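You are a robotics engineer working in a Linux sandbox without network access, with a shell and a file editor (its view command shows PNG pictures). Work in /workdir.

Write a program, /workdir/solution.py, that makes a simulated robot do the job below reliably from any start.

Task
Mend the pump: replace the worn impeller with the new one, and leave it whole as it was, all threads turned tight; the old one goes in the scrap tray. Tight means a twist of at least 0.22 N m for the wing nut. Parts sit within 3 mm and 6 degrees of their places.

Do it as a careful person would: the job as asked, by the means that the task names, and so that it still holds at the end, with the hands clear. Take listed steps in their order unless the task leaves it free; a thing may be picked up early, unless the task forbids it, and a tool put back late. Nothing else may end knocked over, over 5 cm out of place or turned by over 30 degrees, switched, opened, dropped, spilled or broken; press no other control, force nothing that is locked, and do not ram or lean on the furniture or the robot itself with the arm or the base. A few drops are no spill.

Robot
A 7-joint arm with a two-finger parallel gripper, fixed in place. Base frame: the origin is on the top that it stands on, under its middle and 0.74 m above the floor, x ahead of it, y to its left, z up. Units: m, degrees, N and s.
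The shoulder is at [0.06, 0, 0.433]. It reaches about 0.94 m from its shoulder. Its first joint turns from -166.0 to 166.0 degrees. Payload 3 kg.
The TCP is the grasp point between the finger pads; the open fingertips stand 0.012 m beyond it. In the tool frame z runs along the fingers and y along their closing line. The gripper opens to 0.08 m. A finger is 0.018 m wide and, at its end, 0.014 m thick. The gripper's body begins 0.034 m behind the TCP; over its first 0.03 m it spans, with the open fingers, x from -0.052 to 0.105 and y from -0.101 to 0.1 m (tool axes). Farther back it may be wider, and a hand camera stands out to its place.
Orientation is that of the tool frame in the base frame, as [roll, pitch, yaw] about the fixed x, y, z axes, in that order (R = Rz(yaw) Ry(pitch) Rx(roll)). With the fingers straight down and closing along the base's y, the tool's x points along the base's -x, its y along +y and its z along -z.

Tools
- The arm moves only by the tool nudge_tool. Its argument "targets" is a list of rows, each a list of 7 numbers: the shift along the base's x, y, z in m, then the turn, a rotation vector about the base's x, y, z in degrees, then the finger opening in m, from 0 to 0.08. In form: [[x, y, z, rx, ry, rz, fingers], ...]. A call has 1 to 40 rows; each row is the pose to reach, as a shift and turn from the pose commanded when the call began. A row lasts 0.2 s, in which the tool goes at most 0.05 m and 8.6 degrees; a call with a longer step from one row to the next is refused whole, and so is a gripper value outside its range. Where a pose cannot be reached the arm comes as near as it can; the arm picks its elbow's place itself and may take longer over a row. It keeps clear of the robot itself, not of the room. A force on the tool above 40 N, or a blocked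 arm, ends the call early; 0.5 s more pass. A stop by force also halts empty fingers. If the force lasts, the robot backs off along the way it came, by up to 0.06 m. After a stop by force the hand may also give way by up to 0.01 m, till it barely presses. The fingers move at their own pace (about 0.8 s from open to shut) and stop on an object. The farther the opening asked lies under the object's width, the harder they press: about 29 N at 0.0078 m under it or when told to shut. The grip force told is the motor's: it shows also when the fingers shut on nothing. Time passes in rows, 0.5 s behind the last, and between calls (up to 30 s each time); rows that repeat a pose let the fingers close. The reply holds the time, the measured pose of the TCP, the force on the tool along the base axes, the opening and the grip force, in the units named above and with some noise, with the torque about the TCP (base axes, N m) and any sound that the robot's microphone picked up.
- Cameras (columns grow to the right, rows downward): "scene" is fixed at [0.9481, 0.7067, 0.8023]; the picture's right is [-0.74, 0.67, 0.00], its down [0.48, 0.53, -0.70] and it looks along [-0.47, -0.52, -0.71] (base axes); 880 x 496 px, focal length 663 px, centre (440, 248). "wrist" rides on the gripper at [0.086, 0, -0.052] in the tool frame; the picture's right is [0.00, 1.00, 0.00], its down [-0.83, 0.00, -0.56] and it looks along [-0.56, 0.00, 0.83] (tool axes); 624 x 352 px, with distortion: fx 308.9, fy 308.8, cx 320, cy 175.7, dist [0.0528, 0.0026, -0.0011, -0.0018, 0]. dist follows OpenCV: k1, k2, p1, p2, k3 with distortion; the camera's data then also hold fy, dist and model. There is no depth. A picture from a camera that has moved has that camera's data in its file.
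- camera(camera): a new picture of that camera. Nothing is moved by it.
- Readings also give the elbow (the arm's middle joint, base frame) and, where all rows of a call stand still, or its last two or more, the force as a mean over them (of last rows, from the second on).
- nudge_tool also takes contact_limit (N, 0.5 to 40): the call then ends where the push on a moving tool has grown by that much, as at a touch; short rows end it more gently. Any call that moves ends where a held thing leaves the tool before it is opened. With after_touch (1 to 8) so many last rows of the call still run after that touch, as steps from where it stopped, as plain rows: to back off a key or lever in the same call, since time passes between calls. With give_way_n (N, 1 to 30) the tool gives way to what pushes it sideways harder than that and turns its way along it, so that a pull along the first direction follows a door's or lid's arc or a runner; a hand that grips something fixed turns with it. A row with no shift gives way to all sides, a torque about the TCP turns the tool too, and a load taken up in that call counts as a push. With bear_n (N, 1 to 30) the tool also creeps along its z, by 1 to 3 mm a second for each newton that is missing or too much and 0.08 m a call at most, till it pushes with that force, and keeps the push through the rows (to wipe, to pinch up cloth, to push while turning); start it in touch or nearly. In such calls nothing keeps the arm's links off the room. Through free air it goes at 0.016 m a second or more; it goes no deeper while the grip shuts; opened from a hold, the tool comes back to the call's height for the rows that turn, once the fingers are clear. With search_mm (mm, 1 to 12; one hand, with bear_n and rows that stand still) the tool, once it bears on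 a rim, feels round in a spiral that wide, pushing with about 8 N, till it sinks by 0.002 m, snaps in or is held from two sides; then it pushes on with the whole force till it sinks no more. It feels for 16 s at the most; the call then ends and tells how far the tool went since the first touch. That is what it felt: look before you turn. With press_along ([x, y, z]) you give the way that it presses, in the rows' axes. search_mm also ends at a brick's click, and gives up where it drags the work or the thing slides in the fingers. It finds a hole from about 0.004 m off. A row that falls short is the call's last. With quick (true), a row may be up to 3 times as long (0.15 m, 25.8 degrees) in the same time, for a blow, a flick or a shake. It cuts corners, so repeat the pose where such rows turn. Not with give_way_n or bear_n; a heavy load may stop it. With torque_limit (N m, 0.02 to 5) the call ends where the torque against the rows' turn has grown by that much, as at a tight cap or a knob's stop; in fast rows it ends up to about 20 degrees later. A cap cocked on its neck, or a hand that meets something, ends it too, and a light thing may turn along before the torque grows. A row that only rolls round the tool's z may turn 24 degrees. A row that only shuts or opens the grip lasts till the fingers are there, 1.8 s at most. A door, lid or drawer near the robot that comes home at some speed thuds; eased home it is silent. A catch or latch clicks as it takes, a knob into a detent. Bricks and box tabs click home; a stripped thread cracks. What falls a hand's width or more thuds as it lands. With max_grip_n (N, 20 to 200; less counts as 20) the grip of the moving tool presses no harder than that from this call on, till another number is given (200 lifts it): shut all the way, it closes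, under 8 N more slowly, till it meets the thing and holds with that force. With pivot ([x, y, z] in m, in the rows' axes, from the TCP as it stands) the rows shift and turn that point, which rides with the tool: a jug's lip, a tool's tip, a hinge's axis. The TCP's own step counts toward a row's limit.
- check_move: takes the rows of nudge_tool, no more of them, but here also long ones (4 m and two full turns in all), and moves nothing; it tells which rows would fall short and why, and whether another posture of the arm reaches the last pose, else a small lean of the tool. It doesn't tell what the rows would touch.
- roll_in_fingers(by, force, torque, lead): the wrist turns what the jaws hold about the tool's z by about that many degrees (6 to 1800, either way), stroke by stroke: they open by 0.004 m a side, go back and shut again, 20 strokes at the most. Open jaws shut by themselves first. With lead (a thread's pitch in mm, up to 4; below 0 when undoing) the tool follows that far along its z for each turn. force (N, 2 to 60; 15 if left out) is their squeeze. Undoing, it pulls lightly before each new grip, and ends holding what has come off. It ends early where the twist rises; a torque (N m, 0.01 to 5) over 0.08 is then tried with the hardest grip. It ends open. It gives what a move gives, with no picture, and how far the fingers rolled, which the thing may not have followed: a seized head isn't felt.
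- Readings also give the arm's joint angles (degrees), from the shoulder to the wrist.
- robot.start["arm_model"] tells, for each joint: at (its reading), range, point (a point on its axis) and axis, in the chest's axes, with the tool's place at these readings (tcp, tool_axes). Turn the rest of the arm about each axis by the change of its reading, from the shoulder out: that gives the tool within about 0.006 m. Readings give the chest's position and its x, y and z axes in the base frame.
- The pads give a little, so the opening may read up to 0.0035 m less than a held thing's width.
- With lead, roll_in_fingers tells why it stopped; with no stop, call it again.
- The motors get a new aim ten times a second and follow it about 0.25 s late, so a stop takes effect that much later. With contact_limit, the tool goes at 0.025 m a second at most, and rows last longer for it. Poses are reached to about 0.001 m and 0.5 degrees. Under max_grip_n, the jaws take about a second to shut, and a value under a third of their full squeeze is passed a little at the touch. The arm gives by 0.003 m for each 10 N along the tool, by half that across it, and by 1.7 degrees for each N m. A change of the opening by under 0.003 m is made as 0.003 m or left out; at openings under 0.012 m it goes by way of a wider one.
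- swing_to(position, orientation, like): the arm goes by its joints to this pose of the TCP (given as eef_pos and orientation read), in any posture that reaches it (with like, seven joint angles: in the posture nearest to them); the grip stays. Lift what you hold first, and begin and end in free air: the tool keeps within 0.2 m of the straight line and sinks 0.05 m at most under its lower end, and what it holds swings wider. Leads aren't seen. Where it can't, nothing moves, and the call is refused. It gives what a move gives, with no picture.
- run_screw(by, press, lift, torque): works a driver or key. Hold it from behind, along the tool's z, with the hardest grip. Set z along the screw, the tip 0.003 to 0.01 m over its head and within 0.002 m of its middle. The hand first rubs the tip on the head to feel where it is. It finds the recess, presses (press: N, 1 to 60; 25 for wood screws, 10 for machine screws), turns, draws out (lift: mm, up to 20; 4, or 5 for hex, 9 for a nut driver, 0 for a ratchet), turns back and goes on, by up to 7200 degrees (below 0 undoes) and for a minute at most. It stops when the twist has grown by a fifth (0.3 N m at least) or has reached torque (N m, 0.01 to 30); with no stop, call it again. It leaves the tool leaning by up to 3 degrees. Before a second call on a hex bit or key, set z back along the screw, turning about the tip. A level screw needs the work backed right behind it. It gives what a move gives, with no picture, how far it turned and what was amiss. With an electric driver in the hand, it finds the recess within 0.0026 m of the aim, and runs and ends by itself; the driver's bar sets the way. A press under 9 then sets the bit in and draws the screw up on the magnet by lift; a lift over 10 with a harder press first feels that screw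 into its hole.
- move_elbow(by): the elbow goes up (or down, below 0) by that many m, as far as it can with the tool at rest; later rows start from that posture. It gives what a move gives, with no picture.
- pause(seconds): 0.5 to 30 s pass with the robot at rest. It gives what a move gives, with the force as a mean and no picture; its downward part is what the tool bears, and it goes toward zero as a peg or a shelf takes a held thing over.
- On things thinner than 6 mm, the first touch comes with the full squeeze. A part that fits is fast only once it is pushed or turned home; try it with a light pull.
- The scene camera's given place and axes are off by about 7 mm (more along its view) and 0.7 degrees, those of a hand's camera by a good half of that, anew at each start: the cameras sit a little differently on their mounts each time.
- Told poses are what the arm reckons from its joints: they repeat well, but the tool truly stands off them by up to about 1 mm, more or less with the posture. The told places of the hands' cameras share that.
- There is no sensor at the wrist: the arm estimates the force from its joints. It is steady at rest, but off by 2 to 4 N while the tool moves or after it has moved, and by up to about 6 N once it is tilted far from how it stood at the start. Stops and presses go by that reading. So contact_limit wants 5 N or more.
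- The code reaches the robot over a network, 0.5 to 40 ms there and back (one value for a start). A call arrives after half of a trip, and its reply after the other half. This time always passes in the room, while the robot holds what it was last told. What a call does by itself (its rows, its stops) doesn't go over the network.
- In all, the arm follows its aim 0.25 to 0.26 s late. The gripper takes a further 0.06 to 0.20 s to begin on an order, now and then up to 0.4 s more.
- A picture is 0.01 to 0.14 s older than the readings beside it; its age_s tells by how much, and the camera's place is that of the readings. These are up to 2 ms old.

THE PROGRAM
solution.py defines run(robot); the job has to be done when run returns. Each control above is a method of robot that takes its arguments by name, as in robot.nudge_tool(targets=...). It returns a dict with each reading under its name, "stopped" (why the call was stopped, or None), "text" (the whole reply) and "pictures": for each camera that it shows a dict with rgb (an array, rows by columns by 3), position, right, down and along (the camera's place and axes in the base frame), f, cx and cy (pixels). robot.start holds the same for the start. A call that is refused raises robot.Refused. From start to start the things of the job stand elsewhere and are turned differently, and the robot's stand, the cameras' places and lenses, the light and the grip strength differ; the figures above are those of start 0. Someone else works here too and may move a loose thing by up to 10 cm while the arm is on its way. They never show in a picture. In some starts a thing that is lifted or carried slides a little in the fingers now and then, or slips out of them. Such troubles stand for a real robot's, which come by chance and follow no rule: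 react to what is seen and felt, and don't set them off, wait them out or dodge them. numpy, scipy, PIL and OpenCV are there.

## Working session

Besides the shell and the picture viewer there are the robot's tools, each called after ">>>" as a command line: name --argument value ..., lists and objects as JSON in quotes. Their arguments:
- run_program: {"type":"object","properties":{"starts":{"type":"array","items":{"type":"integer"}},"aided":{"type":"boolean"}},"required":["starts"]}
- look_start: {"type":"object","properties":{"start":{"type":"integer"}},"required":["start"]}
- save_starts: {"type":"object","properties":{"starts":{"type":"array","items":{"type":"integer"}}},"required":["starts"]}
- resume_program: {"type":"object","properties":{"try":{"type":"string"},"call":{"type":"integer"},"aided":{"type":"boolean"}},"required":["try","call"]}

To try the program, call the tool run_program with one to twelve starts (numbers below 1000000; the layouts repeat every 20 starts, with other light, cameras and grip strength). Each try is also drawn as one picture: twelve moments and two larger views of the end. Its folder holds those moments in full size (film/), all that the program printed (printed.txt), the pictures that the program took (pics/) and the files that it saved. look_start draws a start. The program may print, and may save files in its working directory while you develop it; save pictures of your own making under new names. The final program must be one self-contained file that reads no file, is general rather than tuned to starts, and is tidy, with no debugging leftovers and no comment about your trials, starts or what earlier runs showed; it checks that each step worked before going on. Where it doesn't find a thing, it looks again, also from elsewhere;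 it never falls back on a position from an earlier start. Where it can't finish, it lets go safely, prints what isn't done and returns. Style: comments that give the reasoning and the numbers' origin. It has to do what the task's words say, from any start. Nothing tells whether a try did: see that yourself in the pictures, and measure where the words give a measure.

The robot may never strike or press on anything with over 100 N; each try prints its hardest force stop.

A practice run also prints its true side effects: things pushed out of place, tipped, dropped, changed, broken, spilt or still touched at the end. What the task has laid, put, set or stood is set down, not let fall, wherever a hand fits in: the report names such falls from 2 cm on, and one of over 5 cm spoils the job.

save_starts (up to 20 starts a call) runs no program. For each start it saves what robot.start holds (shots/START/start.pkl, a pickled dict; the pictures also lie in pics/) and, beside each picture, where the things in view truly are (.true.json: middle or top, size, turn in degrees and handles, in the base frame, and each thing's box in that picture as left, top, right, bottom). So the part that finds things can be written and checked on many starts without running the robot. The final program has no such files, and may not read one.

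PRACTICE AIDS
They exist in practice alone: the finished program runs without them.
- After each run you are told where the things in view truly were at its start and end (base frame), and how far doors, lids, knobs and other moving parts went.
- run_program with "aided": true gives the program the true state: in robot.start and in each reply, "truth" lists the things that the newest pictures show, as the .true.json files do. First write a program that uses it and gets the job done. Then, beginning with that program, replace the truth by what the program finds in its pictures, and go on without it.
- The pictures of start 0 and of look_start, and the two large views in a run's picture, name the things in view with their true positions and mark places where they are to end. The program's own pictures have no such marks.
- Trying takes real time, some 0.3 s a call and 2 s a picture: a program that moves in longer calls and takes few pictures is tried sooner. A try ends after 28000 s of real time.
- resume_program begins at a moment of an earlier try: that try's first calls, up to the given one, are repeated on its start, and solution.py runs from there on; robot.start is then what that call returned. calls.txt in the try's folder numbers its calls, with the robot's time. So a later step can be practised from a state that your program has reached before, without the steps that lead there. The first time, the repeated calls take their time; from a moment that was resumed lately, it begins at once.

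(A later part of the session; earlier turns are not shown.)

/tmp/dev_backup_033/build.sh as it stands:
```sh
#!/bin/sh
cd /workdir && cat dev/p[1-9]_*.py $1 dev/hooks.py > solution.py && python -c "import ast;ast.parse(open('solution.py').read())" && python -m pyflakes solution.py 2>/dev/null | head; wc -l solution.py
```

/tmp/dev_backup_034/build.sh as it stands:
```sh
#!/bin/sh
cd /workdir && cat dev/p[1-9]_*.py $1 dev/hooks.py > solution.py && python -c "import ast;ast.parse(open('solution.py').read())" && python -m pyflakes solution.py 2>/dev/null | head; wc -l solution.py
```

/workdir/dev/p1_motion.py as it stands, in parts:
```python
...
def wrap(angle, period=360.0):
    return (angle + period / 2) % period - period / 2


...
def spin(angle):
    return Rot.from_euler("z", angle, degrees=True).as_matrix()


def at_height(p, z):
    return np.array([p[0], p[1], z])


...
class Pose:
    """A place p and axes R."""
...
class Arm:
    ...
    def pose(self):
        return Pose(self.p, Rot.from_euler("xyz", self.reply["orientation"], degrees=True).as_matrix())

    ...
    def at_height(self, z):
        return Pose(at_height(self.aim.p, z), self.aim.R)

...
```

```bash
cd /workdir && cat dev/p4_parts.py dev/p5_bench.py
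```

```text
# ---------------------------------------------------------------- the parts

STUD_CIRCLE = 0.056
BOARD_TOP = 0.018
YOKE = Shape(star(3, plate([(0, 0), (0, 0.007), (STUD_CIRCLE, 0), (STUD_CIRCLE, 0.007)], 0.0158),
                  drum(0.0103, 0, 0.007, STUD_CIRCLE)) + [drum(0.0117, 0, 0.0235)], 120, (1.8, 1.8), (0, 180))
CUP = Shape([np.vstack([drum(0.029, 0, 0.030, sides=48), drum(0.027, 0, 0.032, sides=48)])], 0, (0.7, -1.2), (0, 90))
IMPELLER = Shape(star(6, plate([(0, 0), (0, 0.02), (0.021, 0), (0.021, 0.02)], 0.003),
                      drum(0.0023, 0, 0.02, 0.0207, 8)) + [drum(0.0126, 0, 0.02)], 60, (-1.0, 1.2), (0, 90))
WORN_IMPELLER = GreyShape(IMPELLER)
NUT = Shape(star(2, plate([(0.006, 0), (0.0137, 0.005), (0.017, 0.0123), (0.0154, 0.018), (0.0105, 0.0175), (0.006, 0.0085)],
                          0.0028)) + [drum(0.0076, 0, 0.0086)], 180, (-2.0, -2.3), (0, 122, 90, 180), shiny=True)
TRAY = Shape([np.vstack([drum(0.012, 0, 0.03, sides=12) + [x, y, 0] for x in (-0.063, 0.063) for y in (-0.043, 0.043)])],
             180, (-2.0, -2.3))
BOARD = Shape([np.array([[x, y, z] for x in (-0.1, 0.1) for y in (-0.07, 0.07) for z in (0, BOARD_TOP)])], 180, (1.5, -1.5))
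STUD_ANGLES = (30.0, 150.0, 270.0)
# Heights over the bench at which the parts' feet stand on the pump.
CUP_SEAT, IMPELLER_SEAT, YOKE_SEAT, NUT_SEAT = 0.060, 0.066, 0.093, 0.100
TRAY_FLOOR = 0.004
TOPPLE = 43.0   # let go at a smaller tilt, a part drops on its foot; the wing nut's limit is the least, 49


class Part:
    """A thing of the job, how the jaws take it, and where it is.

    They hold it `width` apart, come round it `opening` apart with the TCP `grip_z` over its foot,
    and hold it true when the hand's yaw against its own is one of `yaws`. It goes home under `push` (N)."""

    def __init__(self, name, shape, width=None, opening=None, grip_z=None, yaws=(), push=8):
        self.name, self.shape, self.push = name, shape, push
        self.width, self.opening, self.grip_z, self.yaws = width, opening, grip_z, yaws
        self.topple = 72.0 if shape is YOKE else TOPPLE
        self.pose = None      # of its foot, where it stood last
        self.seat = None      # the same on the pump
        self.in_hand = None   # the same in tool axes, while it is held
        self.searches = 0     # how often it had to be looked for after a fall

    def grip(self, yaw, lean=0.0):
        return hand(self.pose(UP * self.grip_z), yaw, lean)

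    @property
    def has_vanes(self):
        return self.shape in (IMPELLER, WORN_IMPELLER)

    @property
    def may_wedge(self):
        """The gap between two vanes is just a finger wide, so a finger sticks fast in it unless they stand aslant."""
        return self.has_vanes and self.pose.tilt < 40

    def level_holds(self):
        """Where the jaws can take it as it lies, with a level closing line: (point, hand's yaw, opening)."""
        pose, middle = self.pose, UP * self.shape.height / 2
        if self.shape is YOKE:   # by the knob, or by an arm's end
            holds = ([(UP * (self.grip_z + 0.004), angle) for angle in range(0, 180, 20)]
                     + [(STUD_CIRCLE * heading(angle) + UP * 0.0035, angle + 90) for angle in (0, 120, 240)])
        elif self.shape is CUP:  # near the rim, if that is up
            holds = [(middle - UP * 0.01 * (pose.tilt > 120), angle) for angle in range(0, 180, 20)]
        else:                    # by the tips of the vanes or the wings
            holds = [(middle, angle) for angle in range(0, 180, self.shape.period)]
        opening = max(self.opening, self.width + 0.015)
        lines = [(pose(point), pose.R @ heading(angle), opening) for point, angle in holds]
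        if self.has_vanes and not self.may_wedge:   # between the tips too
            lines.append((pose(middle), np.cross(pose.R[:, 2], UP), opening))
        if self.has_vanes or self.shape is CUP:     # by its two ends
            lines.append((pose(middle), pose.R[:, 2], self.shape.height + 0.016))
        return [(point, angle_of(line) + side, opening)
                for point, line, opening in lines if abs(line[2]) < 0.37 for side in (-90, 90)]

    def turn_over(self):
        self.pose = self.pose @ Pose(UP * self.shape.height, np.diag([1.0, -1.0, -1.0]))

    def arms(self):
        return [box(self.pose @ Pose(np.zeros(3), spin(angle)), (0, YOKE.radius), (-0.01, 0.01), (0, 0.008))
                for angle in (0, 120, 240)]

    def solids(self):
        p, shape = self.pose.p, self.shape
        if shape is TRAY:
            return [box(self.pose @ Pose(np.zeros(3), spin(angle)), (half - 0.004, half), (-across, across), (0, 0.03))
                    for angle, half, across in ((0, 0.075, 0.055), (90, 0.055, 0.075), (180, 0.075, 0.055), (270, 0.055, 0.075))]
        if shape is YOKE:
            return self.arms() + [column(p, 0.012, p[2] + shape.height)]
        return [column(p, shape.radius, p[2] + shape.height)]


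def wing_nut(name):
    """Held by two flats of its eight-sided hub, with the fingertips 0.002 over its foot."""
    return Part(name, NUT, 0.0141, 0.042, 0.014, (-22.5, 22.5, 157.5, 202.5))


def impeller(name, shape, opening):
    """Held by the tips of two opposite vanes. It may be a push fit on the shaft."""
    return Part(name, shape, 0.0449, opening, 0.017, range(30, 360, 60), push=25)


# ---------------------------------------------------------------- the bench

# The board is screwed down along the bench. From its middle, as measured in the scene pictures, it is at least
# this far to the front edge, and to the shelf that overhangs the back.
BENCH_EDGE, SHELF_EDGE = 0.19, -0.45


def stereo_points(first, second):
    """Points in space from two pictures that were taken a few centimetres apart."""
    greys = []
    for picture in (first, second):   # local contrast only, as the hand's shadow moves with it
        grey = np.log(cv2.cvtColor(picture.rgb, cv2.COLOR_RGB2GRAY).astype(np.float32) + 10)
        greys.append(np.clip(128 + 200 * (grey - cv2.GaussianBlur(grey, (0, 0), 12)), 0, 255).astype(np.uint8))
    here = cv2.goodFeaturesToTrack(greys[0], 800, 0.02, 5)
    if here is None:
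        return np.zeros((0, 3))
    guess = second.project([first.on_level(pixel, 0.07) for pixel in here]).astype(np.float32).reshape(here.shape)
    there, tracked, _ = cv2.calcOpticalFlowPyrLK(greys[0], greys[1], here, guess, winSize=(13, 13), maxLevel=2,
                                                 flags=cv2.OPTFLOW_USE_INITIAL_FLOW)
    a, b, base = first.rays(here), second.rays(there), second.camera.p - first.camera.p
    across = np.cross(a, b)
    depth = np.sum(np.cross(base, b) * across, 1) / (np.sum(across * across, 1) + 1e-12)
    points = first.camera.p + depth[:, None] * a
    met = np.linalg.norm(second.project(points) - there[:, 0], axis=1) < 0.7
    return points[met & (depth > 0.08) & (tracked[:, 0] > 0)]


def leaning_face(points):
    """The placard among points in space: a pose on its foot line with z up its face and y out of it,
    and the stretch of x that was seen. None if no leaning plane holds enough of them."""
    if len(points) < 25:
        return None
    trios = points[np.random.default_rng(0).integers(len(points), size=(600, 3))]
    normals = np.cross(trios[:, 1] - trios[:, 0], trios[:, 2] - trios[:, 0])
    normals /= np.linalg.norm(normals, axis=1)[:, None] + 1e-12
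    near = np.abs(normals @ points.T - np.sum(normals * trios[:, 0], 1)[:, None]) < 0.006
    face = points[near[np.argmax(near.sum(1) * (np.abs(np.abs(normals[:, 2]) - 0.45) < 0.3))]]
    for _ in range(3):
        if len(face) < 20:
            return None
        middle = face.mean(0)
        out = np.linalg.svd(face - middle, full_matrices=False)[2][2]
        face = points[np.abs((points - middle) @ out) < 0.007]
    out *= np.sign(out[2])
    along = np.cross(out, UP) / np.hypot(out[0], out[1])
    up = np.cross(along, out)
    pose = Pose(middle - up * middle[2] / up[2], np.c_[along, out, up])
    return pose, np.percentile(pose.inverse()(face)[:, 0], [1, 99])


class Bench:
    """What stands where, kept up to date by looking, and the hand's ways between those things."""

    def __init__(self, arm):
        self.arm = arm
        self.mount = self.white = None
        self.pump = None        # pose under the shaft, x along the hose barbs, with a stud at -y
        self.clamped = True     # whether the yoke and the nuts have to be reckoned with
        self.furniture = [STAND]
        self.lying = []         # the loose things that lie on the bench
        self.tray = Part("scrap tray", TRAY)

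    def picture(self):
        return Picture(self.arm.robot.camera(camera="wrist")["pictures"]["wrist"], self.mount, self.white)

    def scene(self):
        return Picture(self.arm.robot.camera(camera="scene")["pictures"]["scene"])

    # -- room

    def obstacles(self, without=None):
        return self.fixtures() + [solid for part in self.lying if part is not without for solid in part.solids()]

    def fixtures(self):
        things = [*self.furniture,
                  box(self.pump, (-1, 1), (-1, SHELF_EDGE), (0, 0.6)),           # shelf
                  box(self.pump, (-0.1, 0.1), (-0.07, 0.07), (0, BOARD_TOP)),    # board
                  box(self.pump, (-0.052, 0.052), (-0.052, 0.052), (0, 0.026)),  # foot
                  box(self.pump, (-0.087, 0.087), (-0.011, 0.011), (0, 0.046)),  # hose barbs
                  column(self.pump.p, 0.03, 0.118 if self.clamped else 0.093)]
        for angle in STUD_ANGLES:
            spoke = self.pump @ Pose(np.zeros(3), spin(angle))
            stud = spoke([STUD_CIRCLE, 0, 0])
            things += [box(spoke, (-0.04, -0.01), (-0.055, 0.055), (0, 0.061)),   # a side of the flange
                       column(stud, 0.013, 0.061), column(stud, 0.008, 0.094), column(stud, 0.004, 0.112)]
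            if self.clamped:
                things += [box(spoke, (0, STUD_CIRCLE), (-0.008, 0.008), (0, 0.101)), column(stud, 0.018, 0.119)]
        return things

    def go(self, goal, low=TRAVEL_Z):
        """To a pose in free air, across at the lowest height from `low` on that leaves the hand room."""
        obstacles = self.obstacles()
        for z in (low, TRAVEL_Z, 0.21, 0.26, 0.31):
            if z >= low and min(room(q, self.arm.opening, obstacles) for q in self.arm.arc(goal, z)[::-2]) > 0.012:
                break
        self.arm.travel(goal, z)

    def look_from_above(self, place, turn=0.0):
        """A picture from over the placard's top, as nearly straight down as the arm reaches; else None."""
        for lean in (34, 20, 0, -10):
            pose = view(at_height(place, 0), 0.42 / np.cos(np.radians(34 - lean)), bearing(place) + turn, lean)
            if self.arm.kinematics.reaches(pose) and (self.pump is None or room(pose, 0.08, self.fixtures()) > 0.015):
                self.arm.travel(pose, 0.33)
                return self.picture()
        return None

    # -- the first look round

    def pump_in(self, picture, near, reach):
        """The red yoke on its wooden board. Either alone has look-alikes in the room and on the placard."""
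        best = (1.15, None)
        for score, yoke in YOKE.search(picture, near, reach, YOKE_SEAT)[:4]:
            for angle in STUD_ANGLES:
                pose = Pose(at_height(yoke.p, 0), spin(yoke.yaw - angle))
                total = score + BOARD.slide(picture, pose, 0.01)[0]
                if total > best[0]:
                    best = (total, pose)
        return best[1]

    def find_pump(self, scene):
        pump = self.pump_in(scene, SHOULDER, 0.75)
        start = bearing(self.arm.p)
        ring = [SHOULDER + 0.38 * heading(b) for b in sorted(range(-100, 101, 40), key=lambda b: abs(b - start))]
        for place in ([pump.p] if pump else []) + ring:
            picture = self.look_from_above(place)
            pump = picture and self.pump_in(picture, place, 0.3)
            if pump:
                self.white = picture.white
                return pump
        raise Trouble("the pump is not to be seen")

    def survey(self):
        """Find the pump and the placard, and calibrate the hand camera on the yoke. Returns the close views."""
        self.pump = self.find_pump(Picture(self.arm.robot.start["pictures"]["scene"]))
        out = bearing(self.pump.p)
        # Two stereo pairs from above. The way between them also shows how the camera is rolled.
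        above = []
        for side in (-0.08, -0.05, 0.05, 0.08):
            self.arm.travel(view(self.pump.p + side * heading(out + 90), 0.42, out, 34), 0.3)
            above.append(self.picture())
        yoke, _ = YOKE.fit(above, self.pump @ Pose(UP * YOKE_SEAT, spin(STUD_ANGLES[0])))
        # Views from several sides tell the camera's offset from the yoke's.
        close = []
        for turn, lean, further in ((-60, 0, 0.0), (0, 30, 0.0), (60, 0, 0.0), (100, 0, 0.08), (150, 0, 0.0)):
            self.arm.travel(view(yoke.p + further * heading(out), 0.17, out + turn, lean), 0.17)
            close.append(self.picture())
        self.mount, yoke, share = calibrate(above + close, YOKE, yoke)
        if share < 0.4:
            raise Trouble("the views of the yoke don't agree")
        self.pump = Pose(at_height(yoke.p, 0), spin(yoke.yaw - STUD_ANGLES[0]))

        points = np.vstack([stereo_points(*above[:2]), stereo_points(*above[2:])])
        apart = np.linalg.norm(points[:, :2] - self.pump.p[:2], axis=1) > 0.12
        face = leaning_face(points[apart & (points[:, 2] > 0.012) & (points[:, 2] < 0.25)])
        if face:
            # It is an A3 sheet, 0.42 by 0.297, with a blank margin. Where the pictures end it may go on.
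            pose, (low, high) = face
            ends = [end if any(q.shows(q.project(pose([end, 0, 0.08])), 12) for q in above) else furthest
                    for end, furthest in ((low - 0.05, min(low, high - 0.42)), (high + 0.05, max(high, low + 0.42)))]
            self.furniture.append(box(pose, ends, (-0.25, 0.003), (-0.2, 0.3)))
        return above, close

    # -- keeping track of loose things

    def on_bench(self, p):
        """Whether a place is on the bench's free top, not on the board or among the furniture."""
        x, y, _ = self.pump.inverse()(p)
        return (abs(x) > 0.1 or abs(y) > 0.07) and y < BENCH_EDGE and clearance(p + UP * 0.005, self.furniture) > 0

    @staticmethod
    def hidden(p, picture, things):
        """Whether one of these things stands between the camera and a place: what shows there is then a piece of it."""
        way = (picture.camera.p - p) / (picture.camera.p[2] - p[2])
        return clearance(p + np.outer(np.arange(0.008, 0.125, 0.003), way), things) < 0

    def sighted(self, part, picture, near, reach):
        """Whether the picture shows the part within `reach` of a place. If so, its pose is brought up to date."""
        shape = part.shape
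        others = [other.pose.p for other in self.lying if other is not part and other.shape is shape]

        def candidates():
            if part.pose is not None:
                yield *shape.slide(picture, part.pose, 0.004), self.fixtures()
            for score, pose in shape.search(picture, near, reach):
                if self.on_bench(pose.p):
                    yield score, pose, self.obstacles(without=part)

        for score, pose, things in candidates():
            if (score > 0.6 and not self.hidden(pose.p, picture, things)
                    and all(flat_distance(pose.p, p) > 0.012 for p in others)):
                pose, share = shape.fit([picture], pose)
                if share > (0.35 if score > 0.75 else 0.5):   # glossy flanks mirror the bench and show no edge
                    if part.pose is not None:   # of the turns that look alike, the least
                        turn = pose.yaw - part.pose.yaw
                        pose = pose.moved(turn=UP * (wrap(turn, shape.period or 1) - turn))
                    part.pose = pose
                    return True
        return False

    def recheck(self, picture):
        """Someone else works here too: follow the things in this picture that have been moved."""
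        for part in self.lying:
            if picture.shows(picture.project(part.pose(part.shape.corners))).all():
                self.sighted(part, picture, part.pose.p, 0.12)

    def locate(self, part, near, pictures=()):
        """Find a part anywhere on the bench: in these pictures, else by looking from ever more places."""
        if not any(self.sighted(part, picture, near, 0.45) for picture in pictures):
            round_pump = [self.pump([x, y, 0]) for x, y in ((0.2, 0), (-0.18, 0), (0, -0.15), (0, 0.12), (0.35, 0),
                                                            (-0.2, 0.12), (-0.2, -0.15), (0.2, -0.2))]
            for place, turn in [(near, 0), (near, 90)] + [(p, turn) for turn in (0, 90) for p in round_pump]:
                picture = self.look_from_above(place, turn)
                if picture and self.sighted(part, picture, place, 0.3):
                    break
            else:
                if not self.sighted(part, self.scene(), near, 0.45):
                    raise Lost(f"the {part.name} is not to be seen")
        if part not in self.lying:
            self.lying.append(part)

    # -- finding what has fallen

    def views(self, place):
        """Pictures of a place from up to three sides, and the points in space that a step aside tells at each."""
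        pictures, points, obstacles, target = [], np.zeros((0, 3)), self.obstacles(), at_height(place, 0.03)
        for turn in (-35, 55, 145):
            poses = (view(target, far, bearing(place) + turn, lean) for far in (0.27, 0.36, 0.44) for lean in (8, 25, -12))
            for pair in ((pose, pose.moved(0.03 * pose.R[:, 1])) for pose in poses):
                if all(self.arm.kinematics.reaches(q) and room(q, 0.08, obstacles) > 0.015 for q in pair):
                    self.go(pair[0], pair[0].p[2])
                    pictures.append(self.picture())
                    self.arm.line(pair[1])
                    points = np.vstack([points, stereo_points(pictures[-1], self.picture())])
                    break
        return pictures, points

    def levels(self, part, place):
        """The heights at which a part may rest in the square about a place."""
        x, y, _ = np.abs(self.pump.inverse()(place))
        on_pump = (CUP_SEAT, part.seat.p[2], part.seat.p[2] + (0.006 if part.shape is NUT else 0.016))
        return [0.0] * int(x > 0.075 or y > 0.045) + [BOARD_TOP] * int(x < 0.125 and y < 0.095) + [
            z for z in on_pump if np.hypot(x, y) < 0.085]

    def fallen_in(self, pictures, points, part, near, others):
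        """The best agreement for the part within 0.125 of a place, by these views, and how it lies then."""
        shape, cell, hits = part.shape, 0.05, []
        taken = self.furniture + [solid for other in others for solid in other.solids()]
        if shape is WORN_IMPELLER:
            # Many edges look like the grey part's, so it is sought among the points that nothing else accounts for.
            # Its vanes' corners make a cluster of over 20 such points; stray ones lie too thinly for that.
            gaps = np.min([distance(points) for distance in taken + self.fixtures()] + [points[:, 2] - 0.003], axis=0)
            on_shaft = (np.hypot(*(points - self.pump.p)[:, :2].T) < 0.035) & (points[:, 2] > IMPELLER_SEAT + 0.004)
            cloud = shape.cloud(pictures, points[(gaps > 0.004) | on_shaft])
            return (len(cloud) / 60, shape.laid_into(pictures, cloud)) if len(cloud) > 20 else (0, None)
        for square in squares(near, 0.1, cell):
            for place in (at_height(square, z) for z in self.levels(part, square)):
                if sum(shape.coloured(picture, place, cell) for picture in pictures) > 1:
                    hits += [shape.scan(pictures, place, cell, tilt) for tilt in shape.tilts]
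        hits = [(score, pose) for score, pose in hits if clearance(shape.middle(pose), taken) > 0.003]
        rated = [(0, 0, None)]
        if shape in (YOKE, IMPELLER):
            score, pose = shape.askew(pictures, near)
            rated.append((score, score, pose))
        for _, pose in best_first(hits)[:6]:   # most land upright, and flat unless it fits clearly better
            score, leaning = shape.settle(pictures, pose)
            flat = shape.resting(at_height(shape.middle(leaning), pose(shape.corners)[:, 2].min()), leaning.yaw, pose.tilt)
            for score, bonus, found in ((score, 0, leaning), (shape.agreement(pictures, flat)[0], 0.06, flat)):
                rated.append((score + bonus + 0.06 * (pose.tilt < 1), score, found))
        return best_first(rated)[0][1:]

    def find_fallen(self, part, near, others):
        """Bring the pose of a dropped part up to date. It may have rolled, so the search widens."""
        self.arm.rise(TRAVEL_Z)
        self.arm.jaws(0.08)
        hits = [(0.3, None)]
        for place in sorted(squares(at_height(near, 0), 0.2, 0.2), key=lambda p: flat_distance(p, near)):
            place = place + max(0.24 - flat_distance(place, SHOULDER), 0) * heading(bearing(place))   # off the stand
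            if SHELF_EDGE + 0.1 < self.pump.inverse()(place)[1] < BENCH_EDGE + 0.1:
                pictures, points = self.views(place)
                for picture in pictures:
                    self.recheck(picture)
                if len(pictures) > 1:
                    hits.append(self.fallen_in(pictures, points, part, place, others))
                if hits[-1][0] > 0.44:   # the parts agree by about 0.6, clutter by up to 0.4
                    break
        pose = best_first(hits)[0][1]
        if pose is None:
            raise Trouble(f"the {part.name} has fallen and is not to be seen")
        part.pose = pose

    # -- free places

    def taken(self, part):
        """What a part that is set down has to keep off."""
        return self.obstacles(without=part) + [box(self.tray.pose, (-0.075, 0.075), (-0.055, 0.055), (0, 0.03))]

    def free_spots(self, part, waiting=()):
        """Open places on the bench within the upright hand's reach, best first. Larger parts that wait choose before."""
        grid = np.array([[x, y, 0] for x in np.arange(-0.2, 0.4, 0.005) for y in np.arange(-0.25, BENCH_EDGE - 0.025, 0.005)])
        reach = np.linalg.norm((self.pump(grid) - SHOULDER)[:, :2], axis=1)
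        grid, reach = (values[(reach > 0.38) & (reach < 0.75)] for values in (grid, reach))
        spots = self.pump(grid)
        things = self.taken(part) + [column(other.pose.p, YOKE.radius, 0.03) for other in self.lying if other.shape is YOKE]
        free = np.min([distance(spots + UP * 0.003) for distance in things]
                      + [BENCH_EDGE - 0.035 - grid[:, 1], grid[:, 1] + 0.2], axis=0)
        # The hand's body, 0.06 up, wants 0.11 all round in order to turn; and a part should stay in reach if moved.
        overhead = np.min([distance(spots + UP * 0.06) for distance in self.fixtures()], axis=0)
        comfort = (0.5 * np.minimum(overhead, 0.075) + 0.1 * np.minimum(overhead, 0.11)
                   - 0.03 * np.maximum(reach - 0.63, 0) - 0.02 * ((reach < 0.4) | (reach > 0.73))
                   - 0.1 * np.maximum(grid[:, 1] - BENCH_EDGE + 0.145, 0))   # from near the edge it might roll off
        for chooser in sorted([part, *waiting], key=lambda q: -q.shape.radius):
            gap = free - chooser.shape.radius
            for_fingers = max(chooser.opening / 2 + 0.018 - chooser.shape.radius, 0.008)
            worth = np.minimum(gap, for_fingers) + 0.02 * np.minimum(gap, 0.04) + comfort - 0.1 * (gap < 0.004)
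            worth[free < min(chooser.shape.radius, 0.03)] = -np.inf   # at need the yoke's arms go between things
            if chooser is part:
                break
            free = np.minimum(free, np.linalg.norm(spots - spots[np.argmax(worth)], axis=1) - chooser.shape.radius)
        best = []
        while len(best) < 20 and np.isfinite(worth).any():
            best.append(spots[np.argmax(worth)])
            worth[np.linalg.norm(spots - best[-1], axis=1) < 0.025] = -np.inf
        return best
```

```bash
cd /workdir && cat dev/p6_hands.py; cat dev/hooks.py; cat dev/an.sh
```

```text
# ---------------------------------------------------------------- picking up and setting down

HOVER = 0.05    # over a grip pose; from there the hand camera has the part in the middle of its picture


def standing(grip, held, floor=0.0):
    """The hand pose raised or lowered till the lowest of these points (tool axes), or a fingertip, meets the floor."""
    return grip.moved(UP * (floor - grip(np.vstack([held, finger_points(0.0)]))[:, 2].min()))


class Hands:
    """Takes parts from the bench and sets them down on it."""

    def __init__(self, arm, bench):
        self.arm, self.bench = arm, bench
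        self.reaches = arm.kinematics.reaches
        self.failed = []   # hand poses that have not worked for the part that is being taken

    def close_on(self, part, exact=True):
        """Shut the jaws. True if they hold the part by its flats or, where that isn't asked, at all."""
        arm = self.arm
        if part.may_wedge:   # the vanes' tips are felt for first, and squeezed fully only if they stand true
            arm.jaws(part.width - 0.005)
        if not part.may_wedge or (part.pose.tilt < 8 and self.holds_true(part)):
            arm.jaws(0.0)
        part.in_hand = arm.pose.inverse() @ part.pose
        part.in_hand.p[1] -= part.shape.middle(part.in_hand)[1]   # they draw it to their middle
        return self.holds_true(part) if exact else arm.width > arm.opening + 0.0025

    def holds_true(self, part):
        return abs(self.arm.width - part.width) < 0.0025

    def let_go(self, part):
        """Open the jaws, note where the part stands, and draw the fingers off it."""
        part.pose, part.in_hand = self.arm.pose @ part.in_hand, None
        self.arm.jaws(part.opening)
        self.arm.rise(self.arm.p[2] + HOVER)

    def untried(self, pose):
        return not any(np.linalg.norm(pose.p - q.p) < 0.005 and np.abs(pose.R - q.R).max() < 0.15 for q in self.failed)

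    def true_grip(self, part, obstacles):
        """The upright grip on the part's flats that has room, or None. Among equals it is one that leaves the
        wrist free and can seat the part the way round that it was, and then the nearest to the wrist's present turn."""
        def rating(gap, grip):
            free = 2 * wrist_is_free(grip) + wrist_is_free(part.seat @ part.pose.inverse() @ grip)
            return min(gap, 0.015) + 0.002 * free - 1e-6 * abs(wrist_turn(grip) - wrist_turn(self.arm.pose))

        grips = [part.grip(part.pose.yaw + yaw) for yaw in part.yaws]
        gaps = [(room(q, part.opening, obstacles, part.width), q) for q in grips if self.untried(q)]
        return next((q for gap, q in sorted(gaps, key=lambda hit: -rating(*hit)) if gap > 0.004 and self.reaches(q)), None)

    def any_grip(self, part, obstacles):
        """For a part in a corner or out of the upright hand's reach: the roomiest grip at another yaw, leaning,
        or with the wide open jaws off centre. Returns it with its opening."""
        rated, aside = [], 0.036 - max(part.width / 2, min(part.shape.radius, 0.023))
        jaws = ((min(part.opening + 0.01, 0.08), 0, 0.0), (part.opening - 0.004, 0, 0.003),   # opening, offset, drawback
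                (0.08, aside, 0.003 + 0.3 * aside), (0.08, -aside, 0.003 + 0.3 * aside))
        for yaw in part.pose.yaw + np.arange(0, 360, 10):
            askew = min(abs(wrap(yaw - part.pose.yaw - true)) for true in part.yaws)
            if part.has_vanes and askew > 11:   # further round, its tips slide off the pads
                continue
            for lean, (opening, side, drawback) in product((0, 12, -12, 24, -24, 36, 46), jaws):
                # As high as still gives the pads half of the part's side.
                grip = part.grip(yaw, lean).moved(side * heading(yaw + 90) + UP * min(0.2 * part.width, 0.006))
                if self.untried(grip):
                    gap = min(room(grip, opening, obstacles, part.width), 0.012) - 0.002 * (not wrist_is_free(grip))
                    rated.append((gap - 5e-5 * abs(lean) - 2e-4 * askew - drawback, grip, opening))
        for rating, grip, opening in best_first(rated):
            if rating > -0.015 and self.reaches(grip) and self.reaches(grip.moved(UP * HOVER)):
                return grip, opening
        raise Trouble(f"the hand has no room to take the {part.name}")

    def approach(self, pose, low):
        """To a pose over a part. If the arm falls short, neither that nor the grip under it is tried again."""
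        try:
            self.bench.go(pose, low)
        except FellShort:
            self.failed += [pose, pose.moved(-UP * HOVER)]
            return False
        return True

    def viewpoints(self, grip, obstacles):
        """Hand poses to see a part from: one turned as far round as can be, so that the two views' errors cancel,
        and the one over the grip. Those that have not shown it are left out."""
        turned = (hand(grip.p + UP * height, hand_yaw(grip) + turn)
                  for turn in (180, 150, -150, 120, -120, 90, -90) for height in (HOVER, 0.09, 0.14))
        counter = next((q for q in turned if self.untried(q) and room(q, 0.08, obstacles) > 0.012 and self.reaches(q)), None)
        return [q for q in (counter, grip.moved(UP * HOVER)) if q and self.untried(q)]

    def watch(self, part, poses):
        """Pictures from these poses, if all show the part where it was. Otherwise it is looked for, and none."""
        bench, pictures = self.bench, []
        self.arm.jaws(0.08)   # the fingers stand out of the picture's way
        for pose in poses:
            before = part.pose
            if not self.approach(pose, pose.p[2]):
                return []
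            pictures.append(bench.picture())
            bench.recheck(pictures[-1])
            if not bench.sighted(part, pictures[-1], before.p, 0.12):
                self.failed.append(pose)
                bench.locate(part, before.p)
                return []
            if flat_distance(before.p, part.pose.p) > 0.006 or abs(wrap(before.yaw - part.pose.yaw)) > 8:
                return []
        return pictures

    def take(self, part):
        """Lift a part from the bench, held true. One that can't be held so is first moved to a free place."""
        arm, bench, self.failed = self.arm, self.bench, []
        for _ in range(10):
            obstacles = bench.obstacles(without=part)
            grip, opening = self.true_grip(part, obstacles), part.opening
            exact = grip is not None
            if not exact:
                grip, opening = self.any_grip(part, obstacles)
            on_part, poses = part.pose.inverse() @ grip, self.viewpoints(grip, obstacles)
            if not poses:
                self.failed.append(grip)
            pictures = self.watch(part, poses if exact else poses[-1:])
            if not pictures:
                continue
            pose, _ = part.shape.fit(pictures, part.pose, (0.02, 0.02, 0.002 * (len(pictures) > 1), 0, 0, 30))
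            part.pose = Pose(at_height(pose.p, part.pose.p[2]), pose.R)
            grip = part.pose @ on_part
            over = grip.moved(UP * HOVER)
            if arm.miss(over) > 0.009 and not self.approach(over, over.p[2]):
                continue
            arm.jaws(opening)
            if arm.feel_to(grip) or arm.miss(grip) < 0.003:
                if self.close_on(part, exact) and 0.8 * part.width < arm.width < 2.1 * part.shape.radius:
                    bench.lying.remove(part)
                    arm.carrying = True
                    if exact:
                        return
                    self.park(part)
                    self.failed = []
                    continue
                part.in_hand = None
                arm.jaws(opening)
            self.failed.append(grip)
            arm.rise(over.p[2])
        raise Lost(f"the {part.name} does not lie as it seems to")

    @staticmethod
    def righting_lean(part, grip):
        """The lean at which to set down a part that was taken so, and how ill that serves: best it stands up,
        next best it lies on its side for another go. The worn impeller may stay as it is."""
        if part.shape is WORN_IMPELLER:
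            return 0.0, hand_lean(grip)
        in_hand, rated = grip.inverse() @ part.pose, [(1000.0, hand_lean(grip))]
        for lean in range(-50, 81, 2):   # with the camera lower still, the wrist finds no room
            down = standing(hand(np.zeros(3), 0, lean), in_hand(part.shape.corners))
            if down(HAND_POINTS)[:, 2].min() > 0.0015:
                tilt = (down @ in_hand).tilt
                off = max(tilt, 20) if tilt < part.topple else 90 + abs(tilt - part.shape.tilts[1])
                rated.append((off + 0.03 * abs(lean), lean))
        return min(rated)

    def righting_grips(self, part, obstacles):
        """For a part that has fallen over: (rating, grip, opening, lean to set it down at).
        In a corner the jaws may have to take it askew, or a finger has to push it aside a little."""
        floor = part.pose(part.shape.corners)[:, 2].min()
        leans = range(-40, 57, 4)   # further, the hand's body meets the bench
        for (point, yaw, opening), lean, askew in product(part.level_holds(), leans, (0, 28, -28)):
            dip = FINGERTIP * np.cos(np.radians(lean)) + 0.009 * abs(np.sin(np.radians(lean)))
            grip = hand(at_height(point, max(point[2], floor + dip + 0.001)), yaw + askew, lean)
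            gap = room(grip, opening, obstacles, opening - 0.015)
            if self.untried(grip) and gap > -0.004 and self.reaches(grip) and self.reaches(grip.moved(UP * HOVER)):
                off, then = (150.0, lean) if askew else self.righting_lean(part, grip)
                effort = 0.03 * abs(lean) + 200 * np.linalg.norm(point - part.shape.middle(part.pose))
                yield 500 * min(gap, 0.005) - 200 * (gap < 0.001) - off - effort, grip, opening, then

    def grab(self, part):
        """Take hold of a fallen part as it lies. Returns the lean to set it down at, or None if the jaws missed it."""
        arm = self.arm
        obstacles = self.bench.obstacles(without=part) + (part.arms() if part.shape is YOKE else [])
        grips = best_first(self.righting_grips(part, obstacles)) if part.pose.tilt > 20 else []
        if grips:
            _, grip, opening, lean = grips[0]
        else:
            grip, opening = self.any_grip(part, obstacles)
            lean = hand_lean(grip)
        arm.jaws(opening)
        if not self.approach(grip.moved(UP * HOVER), TRAVEL_Z):
            return None
        if (arm.feel_to(grip) or arm.miss(grip) < 0.006) and self.close_on(part, exact=False):
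            arm.carrying = True
            return lean
        part.in_hand = None
        self.failed.append(grip)
        arm.jaws(opening)
        arm.rise(grip.p[2] + HOVER)
        return None

    def feel_top(self, part):
        """How much higher than its pose says the shut fingertips find the middle of a part's top."""
        arm = self.arm
        top = part.pose.p + UP * (part.shape.height + FINGERTIP)
        arm.jaws(0.0)
        if flat_distance(arm.p, top) > 0.003:
            self.bench.go(hand(top + UP * HOVER, bearing(top) + 45))
        arm.line(arm.at_height(top[2] + 0.016))
        arm.lower(top[2] - 0.01)
        higher = arm.p[2] - top[2]
        arm.rise(top[2] + 0.03)
        return higher

    def set_down(self, part, grip, slack=0.0):
        """From over this hand pose, lower the part till it stands, and let go. False if it meets no ground there."""
        arm = self.arm
        arm.line(grip.moved(UP * (0.018 + slack)))
        # It may have slid down in the fingers by some millimetres; a higher touch is on some other thing.
        if not arm.lower(0.005) or arm.p[2] > grip.p[2] + 0.009 + slack:
            return False
        self.let_go(part)
        return True

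    def gap_round(self, part, grip):
        """The gap between the held part and other things, with the hand at this pose."""
        points = np.vstack([part.shape.corners * [share, share, 1] for share in (1, 0.6, 0.3)])
        return clearance((grip @ part.in_hand)(points), self.bench.taken(part))

    def parking(self, part, waiting, lean, tried=()):
        """The hand pose that sets the held part down where the hand can take it again, best from many sides."""
        arm, obstacles = self.arm, self.bench.obstacles()
        best = (0, None)
        for spot in self.bench.free_spots(part, waiting):
            if any(flat_distance(spot, p) < 0.02 for p in tried):
                continue
            rated = []
            for yaw in bearing(spot) + np.arange(-90, 200, 15):
                grip = standing(hand(spot, yaw, lean), part.in_hand(part.shape.corners))
                again, lies = hand(spot + UP * part.grip_z, yaw), grip @ part.in_hand
                if lies.tilt > part.topple:   # to stand it up next, the hand has to lean as far as its camera lets it
                    again = hand(spot + UP * 0.02, angle_of(lies.p - grip.p), -34)
                gap = min(room(q, part.opening, obstacles) for q in (grip, again))
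                if gap > 0.001 and self.gap_round(part, grip) > 0.003 and self.reaches(again) and self.reaches(grip):
                    rated.append((min(gap, 0.015) + min(self.gap_round(part, grip), 0.02) + 0.004 * wrist_is_free(grip)
                                  - 1e-6 * abs(wrist_turn(grip) - wrist_turn(arm.pose)), grip))
            if len(rated) > best[0]:
                best = (len(rated), max(rated, key=lambda hit: hit[0])[1])
            if best[0] >= 12:
                break
        if best[1] is None:
            raise Trouble(f"there is no room for the {part.name} on the bench")
        return best[1]

    def park(self, part, waiting=(), lean=None):
        """Set the held part down at a free place on the bench, with this lean or the one that the hand has."""
        bench, tried = self.bench, []
        lean = hand_lean(self.arm.pose) if lean is None else lean
        for _ in range(6):
            grip = self.parking(part, waiting, lean, tried)
            gap = room(grip, part.opening, bench.obstacles())
            z = TRAVEL_Z + max(grip.p[2] - 0.028, 0)   # higher for what hangs lower than the cup does
            bench.go(Pose(at_height(grip.p, z), grip.R), z)
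            bench.recheck(bench.picture())
            if self.gap_round(part, grip) < 0.003 or room(grip, part.opening, bench.obstacles()) < min(gap, 0.01) - 0.003:
                continue   # something has been moved there meanwhile
            # Early touches at several places mean that it sits lower in the fingers than it did.
            if self.set_down(part, grip, 0.005 * len(tried)):
                part.pose = Pose(at_height(part.pose.p, 0), spin(part.pose.yaw))
                bench.lying.append(part)
                return
            tried.append(grip.p)
        raise Trouble(f"the {part.name} could not be set down")


# ================= practice only
import pickle, sys
_log = open('log.txt', 'w')
def log(*a):
    print(*a, file=_log); _log.flush()
_n = [0, 0]; _seen = set()
def _where():
    f = sys._getframe(2); names = []
    while f and f.f_code.co_name != 'run' and len(names) < 9:
        if f.f_code.co_name not in ('call', 'shift', 'line', 'send', 'follow', '<listcomp>', '<genexpr>', '_call', '_camera', '_snd', 'g', 'despite_slips'): names.append(f.f_code.co_name)
        f = f.f_back
    return '<'.join(names[:4])
class _Robot:
    def __init__(s, r): s._r = r; s.start = r.start; s.Refused = r.Refused; s.truth = r.start.get('truth'); s.last = r.start
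    def __getattr__(s, name):
        def _call(**k):
            try: l = getattr(s._r, name)(**k)
            except s._r.Refused as e:
                log('REFUSED', name, _where(), str(e)[:200]); raise
            _n[0] += 1
            if name == 'camera':
                s.truth = l.get('truth')
                pickle.dump({'pic': l['pictures'][k['camera']], 'p': np.array(s.last['eef_pos']), 'R': Rot.from_euler('xyz', s.last['orientation'], degrees=True).as_matrix(), 'truth': l.get('truth'), 'w': s.last['width'], 'where': _where()}, open('c%04d.pkl' % _n[0], 'wb'))
                new = []
                for t in l.get('truth') or []:
                    key = (t['name'][:12], tuple(round(v * 1000) for v in t.get('centre') or t.get('top') or []), t.get('yaw'), t.get('tilt'))
                    if key not in _seen: _seen.add(key); new.append('%s%s y%s t%s' % key)
                log(_n[0], 'PIC', k['camera'], _where(), *new); return l
            s.last = l
            known = ('time', 'eef_pos', 'orientation', 'contact_force', 'torque', 'width', 'finger_force', 'joint angles', 'elbow', 'chest position', 'chest axes', 'mean force', "joints allow a turn about the tool's z of")
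            x = [x[:160] for x in l['text'].split('\n') if x.split(':')[0] not in known and x.strip()]
            H = Pose(l['eef_pos'], Rot.from_euler('xyz', l['orientation'], degrees=True).as_matrix())
            log(_n[0], '%.0fs' % l['time'], _where(), np.round(H.p * 1000, 1).tolist(), 'y%.1f l%.0f' % (wrap(hand_yaw(H)), hand_lean(H)), 'F', np.round(l.get('mean force') or l['contact_force']).astype(int).tolist(), 'T', l['torque'][2], 'w%.1f' % (l['width'] * 1000), 'j', [int(v) for v in l['joint angles'][3:]], {a: b for a, b in k.items() if a not in ('targets', 'max_grip_n')} or '', *x)
            return l
        return _call
_run = run
def run(robot):
    try: _run(_Robot(robot))
    except Exception as e:
        import traceback; log(traceback.format_exc()); print('CRASH', repr(e)[:150])

def _trace(cls, name, show):
    f = getattr(cls, name)
    def g(self, *a, **k):
        r = f(self, *a, **k); log('   >>', name, show(self, r, *a)); return r
    setattr(cls, name, g)
_pp = lambda q: None if q is None else '%s y%.1f' % (np.round(q.p * 1000, 1).tolist(), q.yaw)
_trace(Hands, 'close_on', lambda s, r, p, *a: (p.name, r, _pp(p.pose), np.round(p.in_hand.p * 1000, 1).tolist()))
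_trace(Bench, 'locate', lambda s, r, p, *a: (p.name, _pp(p.pose)))
_trace(Bench, 'survey', lambda s, r: (_pp(s.pump), len(s.furniture)))
_trace(Hands, 'watch', lambda s, r, p, q: (p.name, bool(r), _pp(p.pose), len(q)))
_trace(Job, 'seated', lambda s, r, p: (p.name, bool(r), np.round((p.pose.p - p.seat.p) * 1000, 1).tolist(), round(wrap(p.pose.yaw - p.seat.yaw), 1), round(p.pose.tilt, 1)))
_trace(Job, 'run_down', lambda s, r, p, t: (p.name, round(r / 360, 3), s.arm.twist, s.arm.width))
_trace(Job, 'find_again', lambda s, r, p: (p.name, _pp(p.pose), round(p.pose.tilt), p in s.bench.lying))
_trace(Hands, 'approach', lambda s, r, *a: 'ok' if r else 'fell short')
_trace(Hands, 'grab', lambda s, r, p: (p.name, r))
_trace(Job, 'start_thread', lambda s, r, p: (p.name, round(r)))
_trace(Job, 'insert', lambda s, r, p: (p.name, r))
_trace(Hands, 'park', lambda s, r, p, *a: (p.name, _pp(p.pose)))
_arm = []
_init = Arm.__init__
def _ini(self, r): _init(self, r); _arm.append(self)
Arm.__init__ = _ini
_send = Arm.send
def _snd(self, rows, **o):
    try: r = _send(self, rows, **o)
    except Lost: log('   >> SLIPPED'); raise
    _aims.write('%d %s %s\n' % (_n[0], ' '.join('%.2f' % v for v in (self.p - self.aim.p) * 1000), 'S' if r else 'O' if o else 'F')); _aims.flush()
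    return r
Arm.send = _snd
_aims = open('aims.txt', 'w')
_trace(Bench, 'fallen_in', lambda s, r, pics, pts, p, near, o: (p.name, round(float(r[0]), 2), _pp(r[1]), r[1] and round(r[1].tilt), len(pts)))
_slide = Shape.slide
def _sl(self, picture, pose, reach):
    r = _slide(self, picture, pose, reach)
    if self is WORN_IMPELLER: log('   >> worn slide', round(r[0], 2), _pp(pose), _pp(r[1]))
    return r
Shape.slide = _sl
#!/bin/bash
# anomalies of a run
for d in /workdir/runs/$1_start*; do echo "== ${d##*start}"; awk '/^[0-9]+ /{n=$1} /passed its limit|blocked|REFUSED|fell short|unflip/{print substr($0,1,170)} /   >> (INJ|SLIP|find_again|grab)|>> (close_on|seated|insert).*False|>> watch.*False|start_thread.*, 0\)/{print n, $0}' $d/log.txt | sed 's/   >> //; s/ impeller//; s/ wing nut//; s/np.False_/False/' | cut -c1-170 | head -${2:-12}; done
for d in /workdir/runs/$1_start*; do grep -H "out of reach" $d/log.txt | grep -v "'by'" | cut -c14-200; done
```

```bash
cd /workdir && cat dev/ed.py && python - <<'EOF'
import re
p='dev/p7_job.py'; s=open(p).read()
old="""            part.pose = Pose(at_height(part.pose.p, 0), spin(part.pose.yaw))
            bench.lying.append(part)

    # -- taking apart"""
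new="""            yaw = last.yaw + wrap(part.pose.yaw - last.yaw, part.shape.period or 1)   # of those alike, the least turn
            part.pose = Pose(at_height(part.pose.p, 0), spin(yaw))
            bench.lying.append(part)

    # -- taking apart"""
assert s.count(old)==1
open(p,'w').write(s.replace(old,new))
EOF
sed -n 28,135p dev/p1_motion.py; sh dev/build.sh
```

```text
def sub(f, *pairs):
    f = '/workdir/dev/' + f
    s = open(f).read()
    for a, b in pairs:
        assert s.count(a) == 1, (f, s.count(a), a[:70])
        s = s.replace(a, b)
    open(f, 'w').write(s)
def between(f, a, b, new):
    f = '/workdir/dev/' + f
    s = open(f).read(); i = s.index(a); j = s.index(b, i) if b else len(s)
    open(f, 'w').write(s[:i] + new + s[j:])

class FellShort(Trouble):
    """A joint came to its end before the tool was at its place."""


def wrap(angle, period=360.0):
    return (angle + period / 2) % period - period / 2


def heading(angle):
    return np.array([np.cos(np.radians(angle)), np.sin(np.radians(angle)), 0.0])


def angle_of(v):
    return float(np.degrees(np.arctan2(v[1], v[0])))


def spin(angle):
    return Rot.from_euler("z", angle, degrees=True).as_matrix()


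def at_height(p, z):
    return np.array([p[0], p[1], z])


def flat_distance(p, q):
    return float(np.hypot(p[0] - q[0], p[1] - q[1]))


def best_first(hits):
    """Tuples that begin with a rating, in its order."""
    return sorted(hits, key=lambda hit: -hit[0])


class Pose:
    """A place p and axes R."""

    def __init__(self, p, R=np.eye(3)):
        self.p, self.R = np.array(p, float), np.array(R, float)

    def __call__(self, points):
        return np.asarray(points, float) @ self.R.T + self.p

    def __matmul__(self, other):
        return Pose(self(other.p), self.R @ other.R)

    def inverse(self):
        return Pose(-self.R.T @ self.p, self.R.T)

    def moved(self, shift=(0, 0, 0), turn=(0, 0, 0)):
        """Shifted, and turned about its own origin by a rotation vector in degrees."""
        return Pose(self.p + shift, Rot.from_rotvec(turn, degrees=True).as_matrix() @ self.R)

    @property
    def yaw(self):
        return angle_of(self.R[:, 0])

    @property
    def tilt(self):
        return float(np.degrees(np.arccos(np.clip(self.R[2, 2], -1, 1))))


# ---------------------------------------------------------------- the arm

SHOULDER = np.array([0.06, 0.0, 0.433])
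CAMERA_IN_TOOL = np.array([0.086, 0.0, -0.052])
VIEW_IN_TOOL = np.array([-0.56, 0.0, 0.83])
FINGERTIP = 0.012          # the fingertips stand this far beyond the TCP
STIFFNESS = 3300.0         # N/m along the tool: it gives 0.003 m for each 10 N
TRAVEL_Z = 0.16            # what hangs 0.03 under the TCP still clears the nuts' top at 0.118


def hand(p, yaw, lean=0.0):
    """Tool pose with the fingers down and the hand camera looking along the heading `yaw`.

    The jaws close across that heading. A lean tips the hand about the closing
    line toward the heading, which raises the camera."""
    return Pose(p, spin(yaw) @ Rot.from_euler("y", lean, degrees=True).as_matrix() @ np.diag([-1.0, 1.0, -1.0]))


def view(target, distance, yaw, lean=0.0):
    """Tool pose from which the hand camera looks at a point from this distance."""
    R = hand(target, yaw, lean).R
    return Pose(target - R @ (CAMERA_IN_TOOL + distance * VIEW_IN_TOOL), R)


def hand_yaw(pose):
    return angle_of(pose.R[:, 1]) - 90.0


def hand_lean(pose):
    return float(np.degrees(np.arctan2(pose.R[2, 0], -pose.R[2, 2])))


def bearing(p):
    return angle_of(np.asarray(p) - SHOULDER)


def wrist_turn(pose):
    """The hand's yaw against the arm's plane. The last joint allows -119 to 209, middle 45."""
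    return wrap(hand_yaw(pose) - bearing(pose.p) - 45.0) + 45.0


def wrist_is_free(pose):
    """Near the base the arm sets its elbow aside, which takes up to 60 degrees off the upper end."""
    return -100.0 < wrist_turn(pose) < 145.0


1948 solution.py
```

>>> run_program --starts '[204,215,213,214]' --aided true

```text
start 204: the program ran to its end; ended at 1381 s after 918 calls; force stops 0; side effects: none; picture: runs/036_start204/film.png
truly, at the start (base frame, m): new impeller middle [0.319, 0.151, 0.01], turned 9.0 degrees; impeller cup middle [0.48, 0.12, 0.076], turned 180.0 degrees; clamp yoke middle [0.48, 0.106, 0.105], turned 180.0 degrees; wing nut middle [0.48, 0.064, 0.109], turned 180.0 degrees; wing nut middle [0.529, 0.148, 0.109], turned 180.0 degrees; wing nut middle [0.432, 0.148, 0.109], turned 180.0 degrees; pump scrap top [0.81, 0.1, 0.004], turned 180.0 degrees
truly, at the end (base frame, m): impeller cup middle [0.48, 0.119, 0.076], turned 180.0 degrees; clamp yoke middle [0.48, 0.106, 0.104], turned 180.0 degrees; wing nut middle [0.48, 0.064, 0.109], turned -36.0 degrees; wing nut middle [0.529, 0.148, 0.109], turned -70.0 degrees; wing nut middle [0.432, 0.148, 0.109], turned -79.0 degrees; worn impeller middle [0.81, 0.104, 0.014], turned 98.0 degrees; pump scrap top [0.81, 0.1, 0.004], turned 180.0 degrees; pump leaflet middle [0.403, -0.16, 0.133], turned -176.0 degrees; scrap tray middle [0.81, 0.1, 0.015], turned 180.0 degrees
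The pump is mended.

start 215: the program ran to its end; ended at 1430 s after 916 calls; force stops 0; side effects: none; picture: runs/036_start215/film.png
truly, at the start (base frame, m): new impeller middle [0.064, -0.23, 0.01], turned 173.0 degrees; impeller cup middle [0.07, -0.48, 0.076], turned 90.0 degrees; clamp yoke middle [0.056, -0.48, 0.105], turned 90.0 degrees; wing nut middle [0.014, -0.48, 0.109], turned 90.0 degrees; wing nut middle [0.098, -0.528, 0.109], turned 90.0 degrees; wing nut middle [0.098, -0.431, 0.109], turned 90.0 degrees; pump scrap top [0.05, -0.81, 0.004], turned 90.0 degrees; pump leaflet middle [-0.174, -0.433, 0.133], turned 94.0 degrees
truly, at the end (base frame, m): impeller cup middle [0.07, -0.48, 0.076], turned 90.0 degrees; clamp yoke middle [0.055, -0.48, 0.104], turned 90.0 degrees; wing nut middle [0.014, -0.48, 0.109], turned -145.0 degrees; wing nut middle [0.098, -0.528, 0.109], turned -129.0 degrees; wing nut middle [0.098, -0.431, 0.109], turned -135.0 degrees; worn impeller middle [0.05, -0.794, 0.014], turned -121.0 degrees; pump scrap top [0.05, -0.81, 0.004], turned 90.0 degrees; pump leaflet middle [-0.174, -0.433, 0.133], turned 94.0 degrees; scrap tray middle [0.05, -0.81, 0.015], turned 90.0 degrees
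The pump is mended.

start 213: the program ran to its end; ended at 1786 s after 1122 calls; force stops 0; side effects: none; picture: runs/036_start213/film.png
truly, at the start (base frame, m): new impeller middle [0.348, 0.201, 0.01], turned 165.0 degrees; impeller cup middle [0.48, 0.07, 0.076], turned 180.0 degrees; clamp yoke middle [0.48, 0.056, 0.105], turned 180.0 degrees; wing nut middle [0.48, 0.014, 0.109], turned 180.0 degrees; wing nut middle [0.529, 0.098, 0.109], turned 180.0 degrees; wing nut middle [0.432, 0.098, 0.109], turned 180.0 degrees; pump scrap top [0.81, 0.05, 0.004], turned 180.0 degrees
truly, at the end (base frame, m): impeller cup middle [0.48, 0.07, 0.076], turned -177.0 degrees; clamp yoke middle [0.48, 0.056, 0.104], turned 180.0 degrees; wing nut middle [0.48, 0.014, 0.109], turned 71.0 degrees; wing nut middle [0.529, 0.098, 0.109], turned 106.0 degrees; wing nut middle [0.432, 0.098, 0.109], turned -88.0 degrees; worn impeller middle [0.808, 0.049, 0.014], turned 154.0 degrees; pump scrap top [0.81, 0.05, 0.004], turned 180.0 degrees; pump leaflet middle [0.416, -0.232, 0.133], turned 163.0 degrees; scrap tray middle [0.81, 0.05, 0.015], turned 180.0 degrees
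The pump is mended.

start 214: the program ran to its end; ended at 1665 s after 1064 calls; force stops 0; side effects: none; picture: runs/036_start214/film.png
truly, at the start (base frame, m): new impeller middle [0.658, 0.019, 0.01], turned 36.0 degrees; impeller cup middle [0.48, 0.12, 0.076], turned 180.0 degrees; clamp yoke middle [0.48, 0.106, 0.105], turned 180.0 degrees; wing nut middle [0.48, 0.064, 0.109], turned 180.0 degrees; wing nut middle [0.529, 0.148, 0.109], turned 180.0 degrees; wing nut middle [0.432, 0.148, 0.109], turned 180.0 degrees; pump scrap top [0.81, 0.1, 0.004], turned 180.0 degrees; pump leaflet middle [0.528, -0.251, 0.133], turned -178.0 degrees; wire spool middle [0.418, -0.427, 0.323], turned -125.0 degrees; wire spool middle [0.34, -0.427, 0.323], turned 139.0 degrees; penetrating oil can middle [0.62, -0.44, 0.381], turned 0.0 degrees; wire spool middle [0.259, -0.427, 0.323], turned 117.0 degrees; lid middle [0.62, -0.44, 0.453], turned 0.0 degrees; wire spool middle [0.183, -0.427, 0.323], turned 158.0 degrees
truly, at the end (base frame, m): 
The pump is mended.
```

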